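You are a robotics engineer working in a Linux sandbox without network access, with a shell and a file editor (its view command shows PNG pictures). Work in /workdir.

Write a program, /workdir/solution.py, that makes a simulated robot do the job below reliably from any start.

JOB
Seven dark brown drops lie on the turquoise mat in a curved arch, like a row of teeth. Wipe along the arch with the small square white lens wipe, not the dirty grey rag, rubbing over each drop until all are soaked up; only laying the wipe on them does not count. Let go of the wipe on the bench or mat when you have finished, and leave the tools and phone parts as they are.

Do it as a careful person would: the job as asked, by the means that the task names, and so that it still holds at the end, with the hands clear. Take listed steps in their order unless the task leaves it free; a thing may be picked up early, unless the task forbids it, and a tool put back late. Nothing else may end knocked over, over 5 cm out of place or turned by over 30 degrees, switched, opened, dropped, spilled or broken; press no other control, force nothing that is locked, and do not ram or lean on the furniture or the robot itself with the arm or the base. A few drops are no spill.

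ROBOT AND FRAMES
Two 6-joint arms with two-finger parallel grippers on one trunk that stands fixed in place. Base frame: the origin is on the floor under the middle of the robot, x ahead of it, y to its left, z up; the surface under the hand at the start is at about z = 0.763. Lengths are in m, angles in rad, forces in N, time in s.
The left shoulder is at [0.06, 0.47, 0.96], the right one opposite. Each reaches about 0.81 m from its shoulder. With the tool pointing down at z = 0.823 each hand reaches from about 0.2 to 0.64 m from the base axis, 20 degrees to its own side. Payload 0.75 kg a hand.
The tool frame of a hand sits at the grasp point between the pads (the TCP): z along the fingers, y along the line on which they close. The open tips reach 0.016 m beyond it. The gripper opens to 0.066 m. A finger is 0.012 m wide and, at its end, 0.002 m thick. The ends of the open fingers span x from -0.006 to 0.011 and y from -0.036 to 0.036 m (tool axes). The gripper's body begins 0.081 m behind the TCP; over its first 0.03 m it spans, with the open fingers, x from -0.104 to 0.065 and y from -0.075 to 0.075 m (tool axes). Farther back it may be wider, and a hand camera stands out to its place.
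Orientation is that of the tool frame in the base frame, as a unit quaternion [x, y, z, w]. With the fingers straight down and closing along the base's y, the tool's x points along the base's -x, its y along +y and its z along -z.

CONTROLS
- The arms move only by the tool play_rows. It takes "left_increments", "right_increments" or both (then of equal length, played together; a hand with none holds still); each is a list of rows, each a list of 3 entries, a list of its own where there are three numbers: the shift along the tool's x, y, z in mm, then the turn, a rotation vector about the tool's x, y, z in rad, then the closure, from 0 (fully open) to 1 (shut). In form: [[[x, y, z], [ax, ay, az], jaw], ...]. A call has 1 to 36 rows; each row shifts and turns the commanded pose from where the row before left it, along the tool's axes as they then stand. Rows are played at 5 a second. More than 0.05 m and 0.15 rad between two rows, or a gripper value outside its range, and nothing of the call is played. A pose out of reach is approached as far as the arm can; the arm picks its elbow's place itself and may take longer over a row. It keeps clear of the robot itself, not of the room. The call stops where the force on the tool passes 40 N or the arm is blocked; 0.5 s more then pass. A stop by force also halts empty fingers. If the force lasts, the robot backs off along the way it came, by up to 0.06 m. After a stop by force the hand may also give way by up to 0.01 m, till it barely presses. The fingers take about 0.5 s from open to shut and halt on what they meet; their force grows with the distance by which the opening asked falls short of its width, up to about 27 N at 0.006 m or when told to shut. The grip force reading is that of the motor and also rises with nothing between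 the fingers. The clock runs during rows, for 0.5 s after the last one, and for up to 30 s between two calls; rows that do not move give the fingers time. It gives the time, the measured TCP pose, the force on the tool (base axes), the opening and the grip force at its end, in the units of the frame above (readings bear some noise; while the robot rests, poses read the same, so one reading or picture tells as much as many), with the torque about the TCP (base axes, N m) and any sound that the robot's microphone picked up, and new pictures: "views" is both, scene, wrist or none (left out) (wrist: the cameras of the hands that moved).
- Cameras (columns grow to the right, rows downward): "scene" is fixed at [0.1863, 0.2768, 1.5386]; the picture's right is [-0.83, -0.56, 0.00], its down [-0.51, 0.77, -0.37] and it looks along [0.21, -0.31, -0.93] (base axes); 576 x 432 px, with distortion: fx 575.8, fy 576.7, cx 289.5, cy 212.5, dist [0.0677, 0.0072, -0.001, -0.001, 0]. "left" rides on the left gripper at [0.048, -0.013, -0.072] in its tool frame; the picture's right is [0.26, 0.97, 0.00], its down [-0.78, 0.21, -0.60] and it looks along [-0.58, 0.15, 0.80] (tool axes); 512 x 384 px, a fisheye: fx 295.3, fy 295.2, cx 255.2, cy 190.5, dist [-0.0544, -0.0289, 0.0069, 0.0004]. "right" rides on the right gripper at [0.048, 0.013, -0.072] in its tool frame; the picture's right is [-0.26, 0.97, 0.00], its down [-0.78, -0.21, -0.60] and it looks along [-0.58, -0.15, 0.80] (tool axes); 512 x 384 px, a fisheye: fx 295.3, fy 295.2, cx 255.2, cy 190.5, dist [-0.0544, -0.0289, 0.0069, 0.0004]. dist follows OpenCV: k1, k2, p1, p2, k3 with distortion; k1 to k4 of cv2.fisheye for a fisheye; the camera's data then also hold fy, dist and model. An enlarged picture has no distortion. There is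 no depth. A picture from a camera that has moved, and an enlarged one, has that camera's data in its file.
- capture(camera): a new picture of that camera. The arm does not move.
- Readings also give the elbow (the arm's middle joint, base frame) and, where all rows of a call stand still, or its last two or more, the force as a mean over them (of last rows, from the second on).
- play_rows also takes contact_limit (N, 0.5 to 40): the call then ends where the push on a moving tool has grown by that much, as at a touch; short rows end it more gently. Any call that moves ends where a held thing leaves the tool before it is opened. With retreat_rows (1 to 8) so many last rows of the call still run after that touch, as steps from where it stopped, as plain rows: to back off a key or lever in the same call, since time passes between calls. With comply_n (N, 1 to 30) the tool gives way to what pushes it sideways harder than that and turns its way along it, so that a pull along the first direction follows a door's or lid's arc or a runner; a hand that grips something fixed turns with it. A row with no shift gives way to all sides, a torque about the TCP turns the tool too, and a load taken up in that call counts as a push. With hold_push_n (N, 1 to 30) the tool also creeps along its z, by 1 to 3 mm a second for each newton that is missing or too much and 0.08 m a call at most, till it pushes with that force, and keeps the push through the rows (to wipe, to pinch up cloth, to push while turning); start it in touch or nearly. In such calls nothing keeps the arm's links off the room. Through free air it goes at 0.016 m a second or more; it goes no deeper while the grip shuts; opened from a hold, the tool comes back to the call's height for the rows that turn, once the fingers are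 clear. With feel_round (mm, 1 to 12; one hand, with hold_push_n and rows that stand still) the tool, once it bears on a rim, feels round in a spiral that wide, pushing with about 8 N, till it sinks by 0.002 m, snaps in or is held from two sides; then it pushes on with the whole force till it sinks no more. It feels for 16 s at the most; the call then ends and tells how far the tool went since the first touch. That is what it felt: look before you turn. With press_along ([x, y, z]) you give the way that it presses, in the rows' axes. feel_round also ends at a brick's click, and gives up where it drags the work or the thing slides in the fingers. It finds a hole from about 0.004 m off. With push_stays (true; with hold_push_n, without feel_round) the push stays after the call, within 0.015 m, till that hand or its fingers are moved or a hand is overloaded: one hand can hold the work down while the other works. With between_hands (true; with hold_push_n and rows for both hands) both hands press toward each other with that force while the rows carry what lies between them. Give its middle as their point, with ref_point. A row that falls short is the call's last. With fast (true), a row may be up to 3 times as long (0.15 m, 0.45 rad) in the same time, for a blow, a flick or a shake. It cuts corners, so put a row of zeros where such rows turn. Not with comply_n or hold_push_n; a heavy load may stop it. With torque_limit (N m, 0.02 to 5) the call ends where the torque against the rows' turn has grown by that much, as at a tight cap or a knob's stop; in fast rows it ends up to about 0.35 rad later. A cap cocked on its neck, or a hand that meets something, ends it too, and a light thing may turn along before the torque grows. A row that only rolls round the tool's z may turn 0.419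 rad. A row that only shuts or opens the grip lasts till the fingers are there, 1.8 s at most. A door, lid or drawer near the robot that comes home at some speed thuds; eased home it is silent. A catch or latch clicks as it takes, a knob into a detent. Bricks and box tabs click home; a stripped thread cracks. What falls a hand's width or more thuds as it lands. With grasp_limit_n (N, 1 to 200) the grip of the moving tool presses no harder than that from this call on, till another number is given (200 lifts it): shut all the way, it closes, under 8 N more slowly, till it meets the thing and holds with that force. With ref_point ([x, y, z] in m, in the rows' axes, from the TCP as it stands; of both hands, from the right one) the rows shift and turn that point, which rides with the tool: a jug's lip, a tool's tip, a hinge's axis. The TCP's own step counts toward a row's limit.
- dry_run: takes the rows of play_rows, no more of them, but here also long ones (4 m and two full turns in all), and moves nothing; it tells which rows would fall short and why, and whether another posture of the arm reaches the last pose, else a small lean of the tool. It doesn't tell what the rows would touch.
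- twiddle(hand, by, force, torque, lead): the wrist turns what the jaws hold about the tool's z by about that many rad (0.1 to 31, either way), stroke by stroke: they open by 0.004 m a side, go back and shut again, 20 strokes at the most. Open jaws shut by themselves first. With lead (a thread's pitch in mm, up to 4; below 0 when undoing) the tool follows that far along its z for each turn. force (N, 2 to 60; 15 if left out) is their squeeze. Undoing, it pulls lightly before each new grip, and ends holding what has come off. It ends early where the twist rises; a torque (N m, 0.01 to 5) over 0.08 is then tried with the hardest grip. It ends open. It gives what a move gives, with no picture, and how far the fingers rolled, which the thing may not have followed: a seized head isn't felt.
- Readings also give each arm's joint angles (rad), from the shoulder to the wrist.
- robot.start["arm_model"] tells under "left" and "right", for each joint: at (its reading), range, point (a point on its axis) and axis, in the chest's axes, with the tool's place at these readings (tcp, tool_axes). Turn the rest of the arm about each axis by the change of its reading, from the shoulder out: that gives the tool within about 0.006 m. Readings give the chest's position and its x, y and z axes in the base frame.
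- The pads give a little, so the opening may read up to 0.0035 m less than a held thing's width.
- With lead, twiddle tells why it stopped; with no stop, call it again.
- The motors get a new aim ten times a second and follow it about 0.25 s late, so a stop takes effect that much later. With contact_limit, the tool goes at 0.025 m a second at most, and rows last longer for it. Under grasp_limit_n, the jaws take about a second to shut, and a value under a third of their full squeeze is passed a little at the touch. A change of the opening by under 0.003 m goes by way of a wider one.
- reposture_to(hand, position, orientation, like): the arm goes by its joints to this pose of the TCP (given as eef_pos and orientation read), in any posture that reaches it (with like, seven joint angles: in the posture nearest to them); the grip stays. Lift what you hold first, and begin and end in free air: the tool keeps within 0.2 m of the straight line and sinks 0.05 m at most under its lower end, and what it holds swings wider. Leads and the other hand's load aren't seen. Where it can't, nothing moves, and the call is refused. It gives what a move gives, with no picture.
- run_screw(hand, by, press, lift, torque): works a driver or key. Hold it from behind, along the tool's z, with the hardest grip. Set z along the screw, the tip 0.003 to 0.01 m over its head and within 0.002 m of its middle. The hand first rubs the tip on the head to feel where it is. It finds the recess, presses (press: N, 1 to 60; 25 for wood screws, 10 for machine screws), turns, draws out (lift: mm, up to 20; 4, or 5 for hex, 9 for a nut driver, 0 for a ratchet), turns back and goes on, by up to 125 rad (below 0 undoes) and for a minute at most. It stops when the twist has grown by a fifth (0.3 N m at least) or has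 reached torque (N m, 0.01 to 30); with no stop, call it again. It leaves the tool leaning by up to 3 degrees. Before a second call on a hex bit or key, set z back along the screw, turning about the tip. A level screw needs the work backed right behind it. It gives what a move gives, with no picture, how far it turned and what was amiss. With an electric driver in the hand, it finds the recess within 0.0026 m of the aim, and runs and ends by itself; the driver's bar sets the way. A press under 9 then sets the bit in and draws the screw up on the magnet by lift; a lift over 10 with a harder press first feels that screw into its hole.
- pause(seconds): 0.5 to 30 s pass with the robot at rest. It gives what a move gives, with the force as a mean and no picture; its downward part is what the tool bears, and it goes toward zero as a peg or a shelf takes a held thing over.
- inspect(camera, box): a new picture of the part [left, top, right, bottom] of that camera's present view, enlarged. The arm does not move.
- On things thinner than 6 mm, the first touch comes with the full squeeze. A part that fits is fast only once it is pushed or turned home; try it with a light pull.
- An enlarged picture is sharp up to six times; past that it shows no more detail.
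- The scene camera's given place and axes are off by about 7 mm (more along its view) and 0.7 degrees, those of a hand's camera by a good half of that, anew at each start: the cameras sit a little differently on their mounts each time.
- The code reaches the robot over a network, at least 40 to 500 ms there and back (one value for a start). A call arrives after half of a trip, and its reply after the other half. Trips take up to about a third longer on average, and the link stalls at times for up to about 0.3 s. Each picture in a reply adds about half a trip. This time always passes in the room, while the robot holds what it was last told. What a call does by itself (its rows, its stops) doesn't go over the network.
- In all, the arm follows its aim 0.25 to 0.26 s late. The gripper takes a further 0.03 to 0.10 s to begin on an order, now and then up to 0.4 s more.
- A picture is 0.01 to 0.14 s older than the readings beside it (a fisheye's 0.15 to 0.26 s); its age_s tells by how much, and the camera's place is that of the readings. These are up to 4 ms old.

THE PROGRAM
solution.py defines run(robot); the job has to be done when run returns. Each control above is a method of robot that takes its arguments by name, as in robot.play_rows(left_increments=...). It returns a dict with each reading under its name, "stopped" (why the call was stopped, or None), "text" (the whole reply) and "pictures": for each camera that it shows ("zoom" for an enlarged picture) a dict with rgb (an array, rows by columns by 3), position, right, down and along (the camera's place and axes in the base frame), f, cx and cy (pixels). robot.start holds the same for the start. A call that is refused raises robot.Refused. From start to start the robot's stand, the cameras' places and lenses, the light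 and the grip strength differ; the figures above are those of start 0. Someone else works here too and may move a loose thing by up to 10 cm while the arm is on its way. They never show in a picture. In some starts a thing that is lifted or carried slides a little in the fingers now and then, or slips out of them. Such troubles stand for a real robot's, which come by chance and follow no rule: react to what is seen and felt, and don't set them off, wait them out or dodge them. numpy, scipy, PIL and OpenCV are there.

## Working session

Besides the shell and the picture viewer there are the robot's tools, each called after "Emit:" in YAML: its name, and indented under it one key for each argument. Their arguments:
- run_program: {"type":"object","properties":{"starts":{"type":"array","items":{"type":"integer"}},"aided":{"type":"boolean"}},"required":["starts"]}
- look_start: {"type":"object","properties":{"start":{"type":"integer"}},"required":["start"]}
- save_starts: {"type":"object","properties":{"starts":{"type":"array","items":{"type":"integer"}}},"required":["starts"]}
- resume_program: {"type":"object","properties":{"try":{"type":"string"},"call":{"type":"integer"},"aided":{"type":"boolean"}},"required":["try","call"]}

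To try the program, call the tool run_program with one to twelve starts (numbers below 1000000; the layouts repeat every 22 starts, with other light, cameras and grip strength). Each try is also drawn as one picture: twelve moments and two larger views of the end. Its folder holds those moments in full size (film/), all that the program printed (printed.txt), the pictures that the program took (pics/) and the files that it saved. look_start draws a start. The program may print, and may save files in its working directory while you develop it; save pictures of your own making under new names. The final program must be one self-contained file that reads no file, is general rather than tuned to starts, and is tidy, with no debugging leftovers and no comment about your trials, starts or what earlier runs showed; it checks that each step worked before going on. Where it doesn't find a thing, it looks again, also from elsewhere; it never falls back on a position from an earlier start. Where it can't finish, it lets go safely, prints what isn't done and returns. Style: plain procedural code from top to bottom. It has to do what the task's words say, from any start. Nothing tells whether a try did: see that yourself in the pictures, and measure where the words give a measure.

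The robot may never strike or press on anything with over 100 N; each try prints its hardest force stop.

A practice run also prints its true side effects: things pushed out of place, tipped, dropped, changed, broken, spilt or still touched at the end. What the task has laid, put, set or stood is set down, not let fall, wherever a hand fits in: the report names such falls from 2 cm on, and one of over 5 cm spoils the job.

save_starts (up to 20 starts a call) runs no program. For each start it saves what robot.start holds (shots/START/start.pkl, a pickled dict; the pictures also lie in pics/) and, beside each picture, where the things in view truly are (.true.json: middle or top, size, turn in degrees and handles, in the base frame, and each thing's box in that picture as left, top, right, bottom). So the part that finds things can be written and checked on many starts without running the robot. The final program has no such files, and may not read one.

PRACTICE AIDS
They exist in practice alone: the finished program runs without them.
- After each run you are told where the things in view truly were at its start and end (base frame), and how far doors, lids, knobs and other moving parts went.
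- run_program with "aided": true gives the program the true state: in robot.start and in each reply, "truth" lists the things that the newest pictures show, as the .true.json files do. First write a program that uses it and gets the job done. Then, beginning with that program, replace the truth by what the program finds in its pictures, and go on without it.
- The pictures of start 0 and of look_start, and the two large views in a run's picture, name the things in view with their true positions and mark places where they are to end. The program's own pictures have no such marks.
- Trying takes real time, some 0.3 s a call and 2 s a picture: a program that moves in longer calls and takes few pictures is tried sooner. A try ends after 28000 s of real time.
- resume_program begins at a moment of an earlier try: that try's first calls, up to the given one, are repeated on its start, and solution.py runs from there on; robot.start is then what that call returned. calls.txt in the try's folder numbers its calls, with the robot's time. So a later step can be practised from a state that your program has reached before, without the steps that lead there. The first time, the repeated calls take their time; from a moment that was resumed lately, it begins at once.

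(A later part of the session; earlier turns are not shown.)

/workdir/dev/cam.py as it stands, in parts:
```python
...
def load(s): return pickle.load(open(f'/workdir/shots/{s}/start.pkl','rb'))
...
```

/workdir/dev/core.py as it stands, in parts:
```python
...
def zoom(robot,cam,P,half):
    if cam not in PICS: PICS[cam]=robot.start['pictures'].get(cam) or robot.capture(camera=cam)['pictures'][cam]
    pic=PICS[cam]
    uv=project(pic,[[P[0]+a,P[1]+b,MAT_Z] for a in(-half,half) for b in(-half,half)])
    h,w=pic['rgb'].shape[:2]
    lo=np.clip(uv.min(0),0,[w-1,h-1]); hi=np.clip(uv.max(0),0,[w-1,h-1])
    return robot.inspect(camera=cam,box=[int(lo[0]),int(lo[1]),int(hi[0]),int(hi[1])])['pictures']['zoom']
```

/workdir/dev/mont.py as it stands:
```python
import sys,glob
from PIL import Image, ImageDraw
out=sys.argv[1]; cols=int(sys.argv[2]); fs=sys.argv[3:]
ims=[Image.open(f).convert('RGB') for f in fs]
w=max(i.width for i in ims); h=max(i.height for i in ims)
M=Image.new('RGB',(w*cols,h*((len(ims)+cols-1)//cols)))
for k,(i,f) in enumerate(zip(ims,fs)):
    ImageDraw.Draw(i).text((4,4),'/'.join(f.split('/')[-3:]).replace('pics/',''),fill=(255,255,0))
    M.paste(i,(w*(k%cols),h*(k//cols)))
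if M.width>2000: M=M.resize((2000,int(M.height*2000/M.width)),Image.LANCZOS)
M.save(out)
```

View /tmp/m.png

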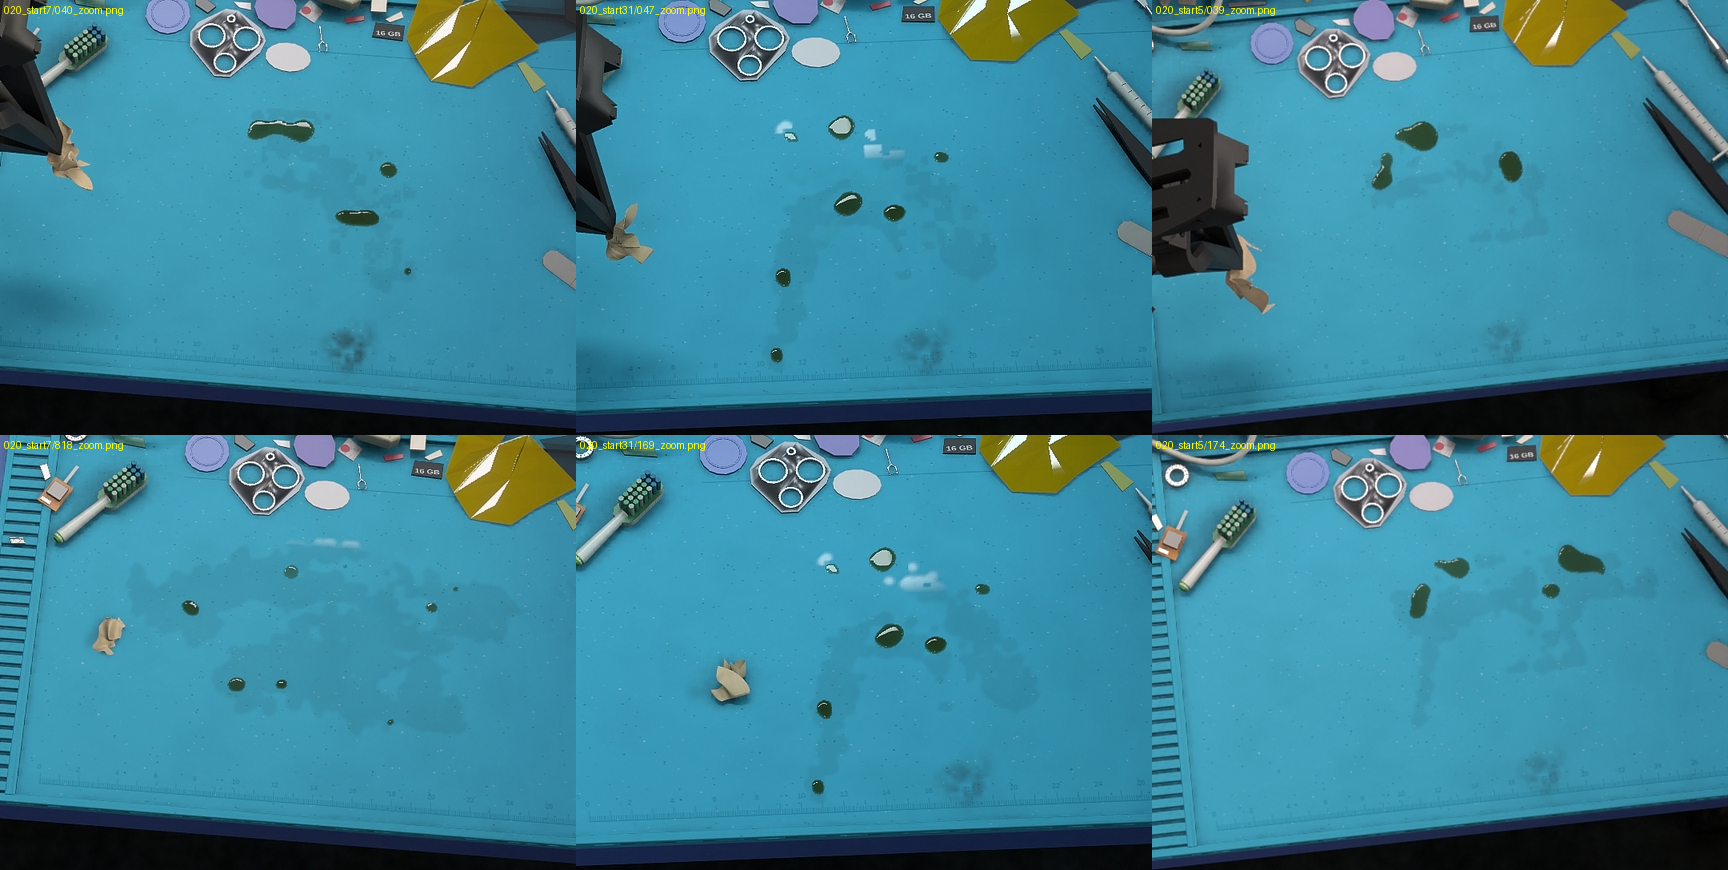

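```bash
cd /workdir && for i in 2 3 4 5 6 7 8 9 11; do echo "--- e$i"; cat dev/e$i.py | cut -c1-230; done; cat dev/tint.py
```

```text
--- e2
def run(robot):
    r=robot.start
    D=np.array([(0.396,0.112),(0.421,0.106),(0.438,0.089),(0.446,0.064),(0.438,0.040),(0.422,0.021),(0.396,0.015)])
    p,R=pose(r,'right')
    Rr=down(np.radians(80))
    r=robot.play_rows(right_increments=rows_to(p,R,np.array([0.37,-0.16,0.86]),Rr,0),views='wrist'); show('R',r,'right')
    p,R=pose(r,'left'); Rg=down(np.radians(-14))
    side(robot,p-[0,0,0.02])
    g=np.array([*D[0],0.81])
    r=robot.play_rows(left_increments=rows_to(p,R,g,Rg,1,step=0.015),views='wrist'); show('over',r)
    r=robot.play_rows(left_increments=[[[0,0,3],[0,0,0],1]]*20,contact_limit=4,views='wrist'); show('touch',r)
    side(robot,[*D[0],0.77])
    r=robot.play_rows(left_increments=still(5,1),hold_push_n=4,views='wrist'); show('push',r)
    for a,b in zip(D[:-1],D[1:]):
        rows=rows_to(np.array([*a,0]),Rg,np.array([*b,0]),Rg,1,step=0.005)
        r=robot.play_rows(left_increments=rows,hold_push_n=4,views='wrist'); show('wipe %s'%b,r)
        side(robot,[*b,0.77])
    r=robot.play_rows(left_increments=[[[0,0,-15],[0,0,0],1]]*6,views='wrist'); show('lift',r)
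    side(robot,[*D[3],0.77])
    p,R=pose(r,'left')
    r=robot.play_rows(left_increments=rows_to(p,R,np.array([0.36,0.25,0.9]),Rg,1),views='both'); show('away',r)
    robot.inspect(camera='scene',box=[180,170,300,280])
--- e3
PUSH=2.0
def touch(arm,push):
    for _ in range(5):
        z=tcp(arm)[2]
        play(arm,[[0,0,0]]*6,hold_push_n=push); show('touch',arm)
        if z-tcp(arm)[2]<0.001 and tcp(arm)[2]<MAT_Z+TIP+0.008: break
def lift(arm,h):
    arm['aim'][2]=tcp(arm)[2]-0.01
    go(arm,[*arm['aim'][:2],MAT_Z+TIP+h],step=0.015); show('lift',arm)
def wipe_pass(arm,path):
    T0=np.zeros(2)
    for q in path:
        d=q-tcp(arm)[:2]; T=d/np.linalg.norm(d)
        s=d+0.006*(T-T0); T0=T
        play(arm,line([*s,0],0.007),hold_push_n=PUSH); show('wipe err %s'%((tcp(arm)[:2]-q)*1000).round(1),arm)
def run(robot):
    L=new_arm(robot,'left'); Rr=new_arm(robot,'right')
    go(Rr,[0.30,-0.30,1.0],down(0))
    go(L,[0.33,0.45,1.0],down(0))
    pic=robot.capture(camera='scene')['pictures']['scene']; im=top_view(pic)
    D=find_drops(im); W=find_wipe(im); D=D[np.argsort(-D[:,1])]
    print('D',D.tolist()); print('W',W.tolist())
    tw=[x for x in robot.start['truth'] if x['name']=='lens wipe'][0]; print('TW',tw['corners'])
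    off=np.array(tw['centre'][:2])-W.mean(0); print('off',off)
    D=D+off; c=W.mean(0)+off; mid=D.mean(0)
    zoom(robot,'scene',mid,0.08)
    A=down(np.radians(-14))
    go(L,[*(mid+[0.02,0]),0.87],A,0); look(L); show('arch',L)
    go(L,[*(c+[0.01,0]),0.87],A,0); look(L); show('hi',L)
    go(L,[*(c+[0.008,0]),0.80],A,0.3,tol=0.004); look(L); show('lo',L)
    touch(L,4); look(L)
    play(L,[[0,0,0]]*3,jaw=1.0,hold_push_n=4,views='wrist'); show('pinch',L)
    lift(L,0.04); look(L)
    ends=[D[0]+0.5*(D[0]-D[1]),D[-1]+0.5*(D[-1]-D[-2])]
    path=np.array([ends[0],*D,ends[1]])
    for k in range(3):
        go(L,[*path[0],0.82]); go(L,[*path[0],0.795],tol=0.005); show('over',L)
        touch(L,PUSH); look(L)
        wipe_pass(L,path[1:]); look(L)
        lift(L,0.05)
        go(L,[c[0]-0.02,c[1]+0.12,0.92],views='wrist'); show('away',L)
        zoom(robot,'scene',mid,0.08)
        path=path[::-1]
    for k in range(2):
        robot.pause(seconds=10); zoom(robot,'scene',mid,0.08)
    go(L,[*c,0.83]); go(L,[*c,0.788],step=0.015,views='wrist'); show('put',L)
    play(L,[[0,0,0]]*2,jaw=0.3,views='wrist'); show('open',L)
    go(L,[*c,0.87],step=0.015,views='both'); show('up',L)
    play(L,[[0,0,0]]*2,jaw=1.0,views='wrist'); show('empty',L)
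--- e4
def run(robot):
    v=which(robot,TABLE); print('variant',v)
    L,S,c,D,mid=setup(robot)
    A=down(np.radians(-14))
    path=np.array([D[0]+0.5*(D[0]-D[1]),*D,D[-1]+0.5*(D[-1]-D[-2])])
    jaw=[0.3,0.05,0.3,0.3,0.68,0.68][v]
    g=c+[0.008,0]
    go(L,[*g,0.86],A,jaw); go(L,[*g,0.795],tol=0.004)
    touch(L,4); side(S,c)
    if v in (0,1,5):
        slide(L,(c+path[0])/2,3); side(S,tcp(L))
        for q in path:
            slide(L,q,3); side(S,q)
        look(L)
        play(L,[[0,0,0]]*2,hold_push_n=3)
        slide(L,path[-1]+[-0.025,0.02],3); side(S,tcp(L))
        lift(L,0.05); side(S,tcp(L))
    else:
        for j in np.linspace(jaw,1,5)[1:]:
            play(L,[[0,0,0]],jaw=float(j),hold_push_n=4,**({'grasp_limit_n':4} if v==2 else {})); show('close',L)
        z0=tcp(L)[2]; side(S,c)
        lift(L,0.035); side(S,c)
        if v==2:
            go(L,[*path[0],0.815]); go(L,[*path[0],z0+0.005],tol=0.002); show('hover',L)
            for q in path[1:]:
                d=np.array([*q,z0+0.005])-tcp(L); d[2]*=0.5
                play(L,line(d,0.004)); show('hov',L); side(S,q)
        if v==3:
            for q in D:
                go(L,[*q,0.815]); go(L,[*q,0.79],tol=0.003); touch(L,2); robot.pause(seconds=2); side(S,q); lift(L,0.035)
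        if v==4:
            go(L,[*path[0],0.815]); go(L,[*path[0],0.79],tol=0.004); touch(L,1)
            for q in path[1:]:
                slide(L,q,1,dwell=5); side(S,q)
        look(L); lift(L,0.05); side(S,tcp(L))
    away(L,c,mid,robot)
--- e5
def run(robot):
    mid=[0.41,0.115]
    for k in range(5):
        zoom(robot,'scene',mid,0.08)
        for t in [[15],[30],[30,30],[30,30,30],[0.5]][k]: robot.pause(seconds=t)
    L=new_arm(robot,'left'); L['jaw']=1.0
    g=np.array([0.372,0.075])
    go(L,[*g,0.85],down(0)); go(L,[*g,0.795],tol=0.004); touch(L,2)
    for q in [(0.41,0.095),(0.44,0.115),(0.44,0.145),(0.42,0.17)]: slide(L,np.array(q),2)
    lift(L,0.05); away(L,np.array([0.39,0.24]),mid,robot)
    robot.pause(seconds=20); zoom(robot,'scene',mid,0.08)
--- e6
def pinch(L,g,A,jaw0=0.25,push=5):
    for k,roll in enumerate([0,0.05,-0.05,0.09,-0.09]):
        B=A@Rot.from_rotvec([roll,0,0]).as_matrix()
        go(L,[*g,0.82],B,jaw0); go(L,[*g,0.795],tol=0.004)
        touch(L,push)
        play(L,[[0,0,0]]*2,jaw=1.0,hold_push_n=push); show('close',L)
        if L['now']['stopped']: play(L,[[0,0,0]]*2,jaw=1.0,hold_push_n=push); show('close2',L)
        z0=tcp(L)[2]
        lift(L,0.03)
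        if L['now']['left_opening']>0.0006: log('PINCHED',k); return z0
    log('NO PINCH'); return None
def sweep(L,path,push):
    go(L,[*path[0],0.82]); go(L,[*path[0],0.79],tol=0.004); touch(L,push); L.pop('T',None)
    for q in path[1:]: slide(L,q,push)
    lift(L,0.05)
def run(robot):
    v=which(robot,TABLE); log('variant',v)
    L,S,c,D,mid=setup(robot)
    A=down(np.radians(-14))
    path=np.array([D[0]+0.7*(D[0]-D[1]),*D,D[-1]+0.5*(D[-1]-D[-2])])
    if v in (0,1):
        z0=pinch(L,c+[0.005,0],A)
        sweep(L,path,2); away(L,c,mid,robot)
        if v==0:
            for k in range(4):
                go(L,[*mid,0.82]); go(L,[*mid,0.79],tol=0.004); touch(L,2)
                for rep in range(3):
                    t=np.linspace(0,4*np.pi,36); P=np.stack([0.035*np.sin(t),0.055*np.sin(t/2*1)],-1) if rep==1 else np.stack([0.04*np.sin(t),0.065*(np.cos(t)-1)+0.065*np.minimum(t/2,1)],-1)
                    P=np.vstack([P[:-1],[0,0]])
                    play(L,[[*d,0] for d in np.diff(P,axis=0)],hold_push_n=2); show('rub',L)
                side(S,tcp(L)); lift(L,0.05); away(L,c,mid,robot)
        else:
            for k in range(2):
                for _ in range(8): robot.pause(seconds=30)
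                zoom(robot,'scene',mid,0.08)
                sweep(L,path[::-1],2); side(S,tcp(L)); away(L,c,mid,robot)
    if v==2:
        z0=pinch(L,c+[-0.003,-0.018],A,jaw0=0.3)
        play(L,[[0,0,0]],grasp_limit_n=2); show('lim',L); side(S,tcp(L))
        go(L,[mid[0]-0.005,c[1]-0.03,z0+0.012],down(0),tol=0.003); side(S,tcp(L))
        for y in np.arange(c[1]-0.05,D[-1][1]-0.03,-0.02):
            go(L,[mid[0]-0.005,y,z0+0.012],step=0.004,tol=0.006); show('drag',L); side(S,tcp(L)+[0,0.02,0])
        go(L,[*L['aim'][:2],L['aim'][2]],jaw=0.3); lift(L,0.05); away(L,c,mid,robot)
        robot.pause(seconds=20); zoom(robot,'scene',mid,0.08)
    if v==3:
        z0=pinch(L,c+[0.005,0],A)
        play(L,[[0,0,0]],grasp_limit_n=1); show('lim',L); side(S,tcp(L))
        go(L,[*path[0],0.82]); go(L,[*path[0],z0+0.007],tol=0.003)
        for q in path[1:]:
            go(L,[*q,z0+0.007],step=0.004,tol=0.005); robot.pause(seconds=2); show('hov',L); side(S,q)
        lift(L,0.05); away(L,c,mid,robot)
--- e7
def run(robot):
    mid=[0.41,0.115]
    for k in range(6):
        for _ in range(10): robot.pause(seconds=30)
        zoom(robot,'scene',mid,0.08)
    L=new_arm(robot,'left'); L['jaw']=0.65
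    g=np.array([0.42,0.05])
    go(L,[*g,0.85],down(0)); go(L,[*g,0.80],tol=0.003);  go(L,[*g,0.7835],tol=0.0015,step=0.004); show('low',L)
    play(L,[[0,0,0]]*2,jaw=1.0,grasp_limit_n=3); show('close',L)
    go(L,[*g,0.80],step=0.004); show('up',L)
    go(L,[0.40,0.03,0.86],step=0.005); show('up',L)
    away(L,np.array([0.39,0.24]),mid,robot)
    for g in ([0.388,0.158],[0.445,0.113]):
        go(L,[*g,0.87]); go(L,[*g,0.82],tol=0.003,step=0.01);  go(L,[*g,0.786],tol=0.002,step=0.004); robot.pause(seconds=10); lift(L,0.07)
    away(L,np.array([0.39,0.24]),mid,robot)
--- e8
def pinch(L,g,A,jaw0=0.25,push=5):
    for k,roll in enumerate([0,0.05,-0.05,0.09,-0.09]):
        B=A@Rot.from_rotvec([roll,0,0]).as_matrix()
        go(L,[*g,0.82],B,jaw0); go(L,[*g,0.795],tol=0.004)
        touch(L,push)
        play(L,[[0,0,0]]*2,jaw=1.0,hold_push_n=push); show('close',L)
        if L['now']['stopped']: play(L,[[0,0,0]]*2,jaw=1.0,hold_push_n=push); show('close2',L)
        z0=tcp(L)[2]
        lift(L,0.03)
        if L['now']['left_opening']>0.0006: log('PINCHED',k); return z0
    log('NO PINCH'); return None
def sweep(L,path,push):
    go(L,[*path[0],0.82]); go(L,[*path[0],0.79],tol=0.004); touch(L,push); L.pop('T',None)
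    for q in path[1:]: slide(L,q,push)
    lift(L,0.05)

def slow(L,path,push,S,dwell=0):
    go(L,[*path[0],0.82]); go(L,[*path[0],0.79],tol=0.004); touch(L,push); L.pop('T',None)
    for q in path[1:]: slide(L,q,push,step=0.002,dwell=dwell)
    side(S,tcp(L))
    lift(L,0.05)
def run(robot):
    v=which(robot,TABLE); log('variant',v)
    L,S,c,D,mid=setup(robot)
    A=down(np.radians(-14))
    path=np.array([D[0]+0.7*(D[0]-D[1]),*D,D[-1]+0.5*(D[-1]-D[-2])])
    z0=pinch(L,c+[0.005,0],A)
    slow(L,path[:5],2,S,3); away(L,c,mid,robot)
    if v in (0,1):
        o=np.array([c[0]-0.025,c[1]-0.045])
        for k in range(2):
            go(L,[*o,0.82]); go(L,[*o,0.79],tol=0.004); touch(L,[2,5][v])
            for rep in range(8):
                t=np.linspace(0,1,37); P=np.stack([0.03*np.sin(2*np.pi*t),0.055*np.sin(2*np.pi*4*t)*0.9],-1)
                play(L,[[*d,0] for d in np.diff(P,axis=0)],hold_push_n=[2,5][v]); show('rub',L)
            side(S,tcp(L)); lift(L,0.05); away(L,c,o,robot)
            slow(L,path[4:],2,S,3); away(L,c,mid,robot)
    else:
        if v==3:
            go(L,[c[0]-0.02,c[1]-0.03,0.83]); go(L,[c[0]-0.02,c[1]-0.03,0.80],tol=0.004)
        for k in range(30):
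            robot.pause(seconds=30)
            if k%10==9: side(S,tcp(L))
        slow(L,path[4:],2,S,3); away(L,c,mid,robot)
--- e9
def pinch(L,g,A,jaw0=0.25,push=5):
    for k,roll in enumerate([0,0.05,-0.05,0.09,-0.09]):
        B=A@Rot.from_rotvec([roll,0,0]).as_matrix()
        go(L,[*g,0.82],B,jaw0); go(L,[*g,0.795],tol=0.004)
        touch(L,push)
        play(L,[[0,0,0]]*2,jaw=1.0,hold_push_n=push); show('close',L)
        if L['now']['stopped']: play(L,[[0,0,0]]*2,jaw=1.0,hold_push_n=push); show('close2',L)
        z0=tcp(L)[2]
        lift(L,0.03)
        if L['now']['left_opening']>0.0006: log('PINCHED',k); return z0
    log('NO PINCH'); return None
def sweep(L,path,push):
    go(L,[*path[0],0.82]); go(L,[*path[0],0.79],tol=0.004); touch(L,push); L.pop('T',None)
    for q in path[1:]: slide(L,q,push)
    lift(L,0.05)

def resample(P,step):
    P=np.asarray(P,float); s=np.r_[0,np.cumsum(np.linalg.norm(np.diff(P,axis=0),axis=1))]
    t=np.linspace(0,s[-1],max(2,int(np.ceil(s[-1]/step))+1))
    return np.stack([np.interp(t,s,P[:,k]) for k in range(P.shape[1])],-1)
def stroke(L,P,push,step=0.007,lead=0.012):
    Q=resample([tcp(L)[:2],*P],step); T=np.diff(Q,axis=0); T/=np.linalg.norm(T,axis=1)[:,None]+1e-9
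    A=Q[1:]+lead*T
    R=resample([L['aim'][:2],*A],step)
    d=[[*x,0] for x in np.diff(R,axis=0)]
    for i in range(0,len(d),36):
        play(L,d[i:i+36],**(dict(hold_push_n=push) if push else {}))
        if L['now']['stopped']: break
    show('stroke err %s'%((tcp(L)[:2]-Q[-1])*1000).round(1),L)
def run(robot):
    v=which(robot,TABLE); log('variant',v)
    L,S,c,D,mid=setup(robot)
    A=down(np.radians(-14))
    path=np.array([D[0]+0.7*(D[0]-D[1]),*D,D[-1]+0.5*(D[-1]-D[-2])])
    z0=pinch(L,c+[0.010,0],A)
    push=[2,0,1][v]
    def land(p):
        go(L,[*p,0.82],down(0)); go(L,[*p,0.792],tol=0.004)
        if push: touch(L,push)
        else: go(L,[*p,z0+0.004],tol=0.002,step=0.004)
    land(path[0])
    stroke(L,path[1:],push); side(S,tcp(L)); stroke(L,path[-2::-1],push); side(S,tcp(L))
    lift(L,0.05); away(L,c,mid,robot)
    ax=D[3][0]; y0,y1=D[0][1]+0.025,D[-1][1]-0.02
    for k in range(4):
        if v<2:
            xs=ax+0.004-0.017*np.arange(6)-0.008*(k%2)
            land([xs[0],y0])
            for i,x in enumerate(xs):
                stroke(L,[[x,y0],[x,y1]] if i%2==0 else [[x,y1],[x,y0]],push)
        else:
            land([ax,mid[1]])
            for i in range(3):
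                r=np.array([0.05-0.008*i,0.07-0.015*i]); o=np.array([ax-0.045,mid[1]]); t=np.linspace(0,2*np.pi,40)[1:]*(1 if k%2 else -1)
                stroke(L,o+r*np.stack([np.cos(t),np.sin(t)],-1),push)
        side(S,tcp(L)); lift(L,0.05); away(L,c,mid-[0.015,0],robot)
--- e11
def drag(L,P,z,step=0.004):
    R=resample([L['aim'],*[[*p,z] for p in P]],step); d=list(np.diff(R,axis=0))
    for i in range(0,len(d),36): play(L,d[i:i+36])
    show('drag',L)
def run(robot):
    L=new_arm(robot,'left'); L['jaw']=1.0; L['aim']+=[-0.0019,-0.0043,-0.0018]; L['axes']=down(0)
    c=np.array([0.39,0.24]); mid=np.array([0.395,0.13]); off=np.array([0.0152,0.012]); z=0.7925
    robot.capture(camera='left')
    drag(L,[(0.416,0.025),(0.405,0.01),(0.385,0.003),(0.365,0.01),(0.352,0.03),(0.35,0.06)],z); robot.capture(camera='left'); robot.capture(camera='right')
    drag(L,[(0.35,0.22)],z); robot.capture(camera='left'); robot.capture(camera='right')
    go(L,[0.35,0.24,0.88],step=0.01); survey(L,c,mid,off,'U')
    go(L,[0.42,0.0,0.88]); go(L,[0.42,0.015,0.85],step=0.01); go(L,[0.42,0.06,z],step=0.005); robot.capture(camera='left'); robot.capture(camera='right')
    drag(L,[(0.42,0.17),(0.39,0.22),(0.37,0.25)],z-0.003); robot.capture(camera='left'); robot.capture(camera='right')
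    go(L,[0.37,0.26,0.88],step=0.01); survey(L,c,mid,off,'back')
    go(L,[0.42,0.0,0.88]); go(L,[0.42,0.015,0.85],step=0.01); go(L,[0.42,0.06,z],step=0.005)
    drag(L,[(0.42,0.17),(0.39,0.22),(0.37,0.25)],z-0.006); robot.capture(camera='left')
    go(L,[0.37,0.26,0.88],step=0.01); survey(L,c,mid,off,'back2')
import sys,glob,numpy as np,cv2
from PIL import Image
for d in sys.argv[1:]:
    o=[]
    for f in sorted(glob.glob(d+'/pics/*zoom.png')):
        a=np.array(Image.open(f).convert('RGB')).astype(float); R,G,B=a.transpose(2,0,1)
        m=((R>110)&(R>0.93*G)&(R<1.3*G)&(B>0.55*R)&(B<1.08*R)).astype(np.uint8)
        m=cv2.morphologyEx(m,cv2.MORPH_OPEN,np.ones((7,7)))
        n,l,s,c=cv2.connectedComponentsWithStats(m)
        if n<2: continue
        h,w=m.shape
        k=1+np.argmax(s[1:,4]*np.exp(-(np.hypot(c[1:,0]-w/2,c[1:,1]-h/2)/150)**2))
        q=a[l==k]; o.append('%s%s:%.3f'%(f.split('/')[-1][:3],'s' if w==500 else '',np.median(q[:,2]/q[:,0])))
    print(d,' '.join(o))
```

```bash
cd /workdir && for d in 009_start0 009_start1 009_start2 009_start7 012_start0 012_start1 012_start2; do echo $d $(grep variant runs/$d/log.txt) $(python - <<E
import glob,json
print([f.split('/')[-1][:3] for f in sorted(glob.glob('runs/$d/pics/*zoom.png')) if json.load(open(f[:-4]+'.json'))['position'][2]>1.3])
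E
); done; python dev/tint.py runs/009_start* runs/012_start*; python dev/left.py runs/012_start* runs/009_start*
```

```text
009_start0 variant 0 ['055']
009_start1 variant 1 ['036', '053', '071', '088', '105']
009_start2 variant 2 ['043', '046']
009_start7 variant 3 ['074']
012_start0 variant 0 ['051', '076', '092', '120', '135']
012_start1 variant 1 ['033', '054', '071', '091', '108']
012_start2 variant 2 ['032', '102']
runs/009_start0 055:1.010
runs/009_start1 036:0.984 053:0.984 069:0.776 071:0.984 088:0.984 103:0.778 105:0.984
runs/009_start2 016:1.042 019:1.037 022:1.049 024:1.045 026:1.039 029:1.022 031:1.020 033:1.006 036:0.865 038:0.859 043:0.814 046:0.744
runs/009_start7 025:0.988 032:1.000 037:0.882 041:0.865 046:0.878 051:0.919 055:0.814 062:0.814 070:0.764 074:0.992
runs/012_start0 047:0.831 051:1.009 072:0.716 076:1.000 089:0.758 092:1.008 116:0.733 120:1.000 132:0.761 135:1.008
runs/012_start1 029:0.882 033:0.986 050:1.017 054:0.973 067:0.793 071:0.987 088:1.017 091:0.973 104:0.804 108:0.987
runs/012_start2 028:0.797 032:1.021 053:1.010 073:1.004 089:1.005 099:0.791 102:1.020
runs/012_start0/pics/051_zoom.png area 702 vol 1449 3
runs/012_start0/pics/076_zoom.png area 307 vol 546 1
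runs/012_start0/pics/092_zoom.png area 468 vol 912 2
runs/012_start0/pics/120_zoom.png area 160 vol 234 3
runs/012_start0/pics/135_zoom.png area 425 vol 791 5
runs/012_start1/pics/033_zoom.png area 742 vol 1610 3
runs/012_start1/pics/054_zoom.png area 0 vol 0 0
runs/012_start1/pics/071_zoom.png area 574 vol 1130 3
runs/012_start1/pics/091_zoom.png area 0 vol 0 0
runs/012_start1/pics/108_zoom.png area 441 vol 1018 3
runs/012_start2/pics/032_zoom.png area 664 vol 1438 3
runs/012_start2/pics/102_zoom.png area 422 vol 830 4
runs/009_start0/pics/055_zoom.png area 519 vol 857 5
runs/009_start1/pics/036_zoom.png area 587 vol 1179 3
runs/009_start1/pics/053_zoom.png area 585 vol 1186 3
runs/009_start1/pics/071_zoom.png area 532 vol 827 5
runs/009_start1/pics/088_zoom.png area 532 vol 827 5
runs/009_start1/pics/105_zoom.png area 521 vol 881 5
runs/009_start2/pics/043_zoom.png area 196 vol 313 2
runs/009_start2/pics/046_zoom.png area 195 vol 310 2
runs/009_start7/pics/074_zoom.png area 547 vol 933 4
```

```bash
cd /workdir && python dev/mont.py /tmp/m.png 4 runs/009_start1/pics/{036,053,071}_zoom.png runs/009_start0/pics/055_zoom.png runs/009_start2/pics/{016,019,022,024,026,029,031,033,036,038,043,046}_zoom.png
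```

```text
(no output)
```

View /tmp/m.png

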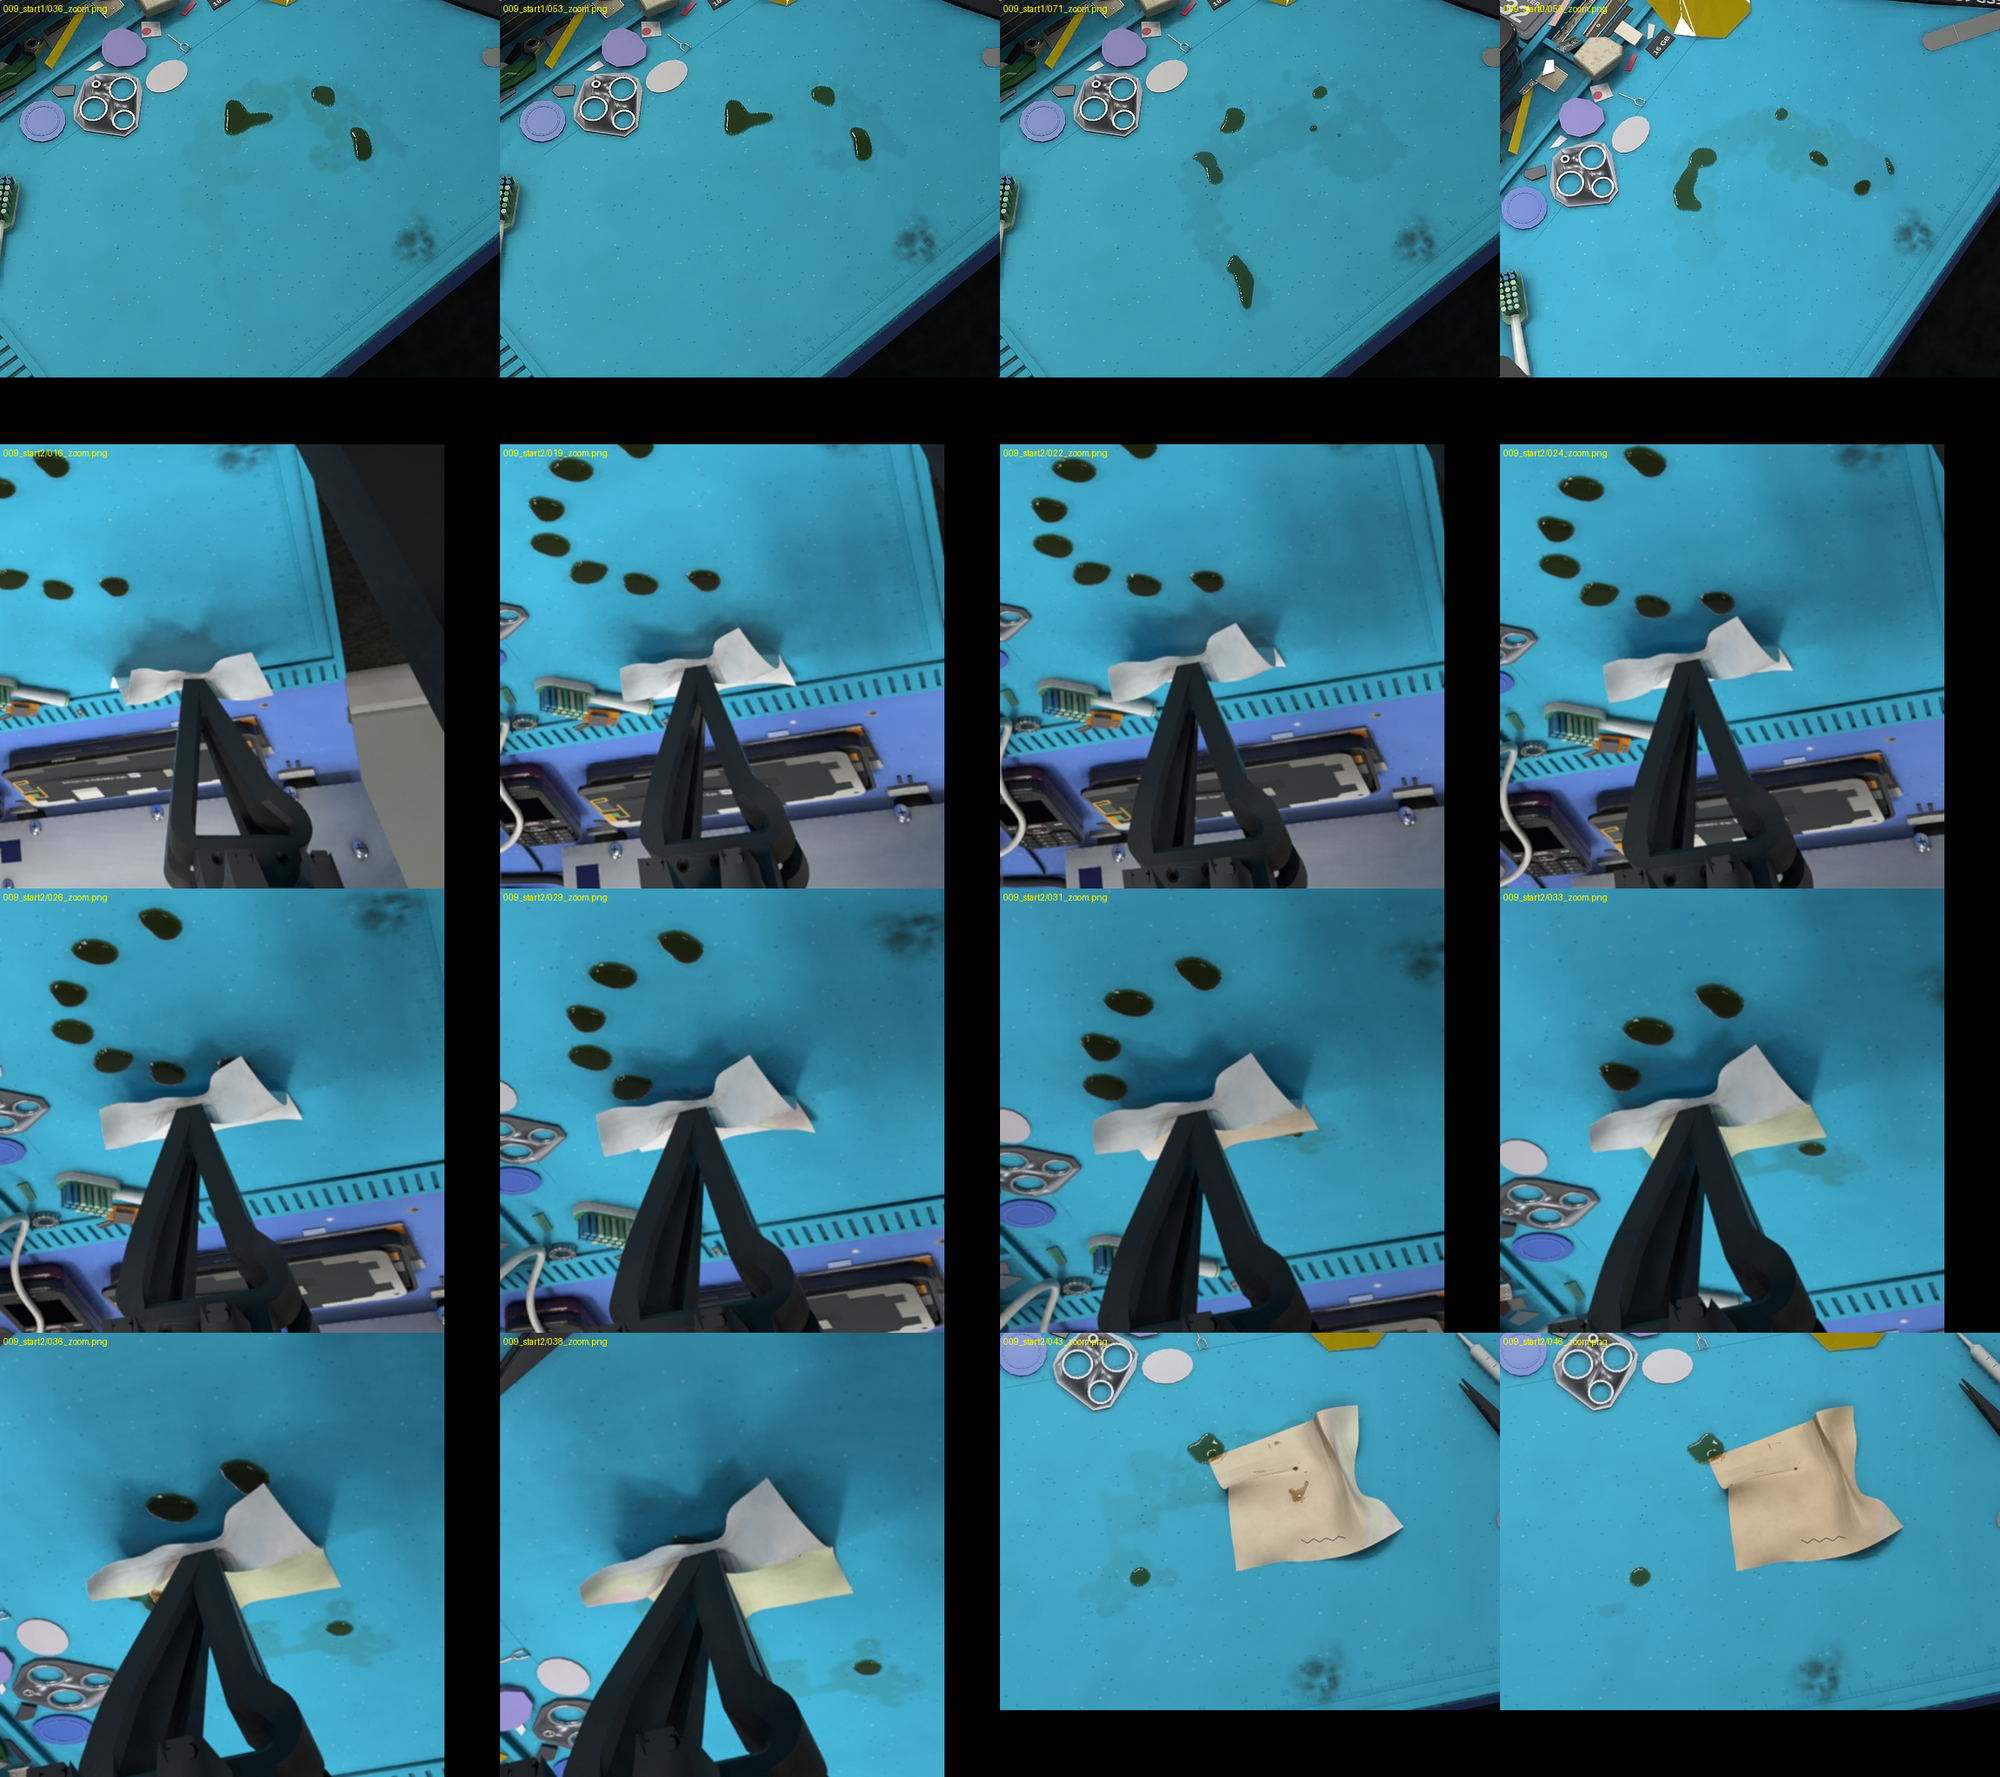

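```bash
cd /workdir && ls runs/010_start2/pics runs/011_start2/pics runs/014_start2/pics | grep png | tr '\n' ' '; cat runs/010_start2/solution.py | tail -14; python dev/mont.py /tmp/m.png 4 $(ls runs/010_start2/pics/*zoom.png | tail -4) $(ls runs/011_start2/pics/*zoom.png | tail -4)
```

```text
047_zoom.png 058_right.png 062_right.png 064_scene.png 065_zoom.png 048_zoom.png 053_scene.png 054_zoom.png 059_zoom.png 064_zoom.png 069_zoom.png 076_left.png 082_right.png 085_right.png 087_zoom.png 048_zoom.png 069_scene.png 070_zoom.png 089_zoom.png 105_zoom.png 121_zoom.png 135_zoom.png 149_zoom.png 160_zoom.png 180_zoom.png def which(robot,table):
    p=np.array(robot.start['left_eef_pos'])
    return min(table,key=lambda k:np.linalg.norm(p-table[k]))
TABLE={0: [0.4128, 0.3566, 1.0122]}
def run(robot):
    mid=[0.41,0.115]
    L=new_arm(robot,'left'); L['jaw']=0.3
    play(L,[[0,0,0]],grasp_limit_n=200)
    g=np.array([0.415,0.045])
    go(L,[*g,0.85],down(0)); go(L,[*g,0.795],tol=0.004); touch(L,4)
    play(L,[[0,0,0]]*2,jaw=1.0,hold_push_n=4); show('close',L)
    lift(L,0.06); robot.capture(camera='right')
    go(L,[0.35,0.12,0.85]); robot.pause(seconds=3); robot.capture(camera='right')
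    away(L,np.array([0.39,0.24]),mid,robot)
```

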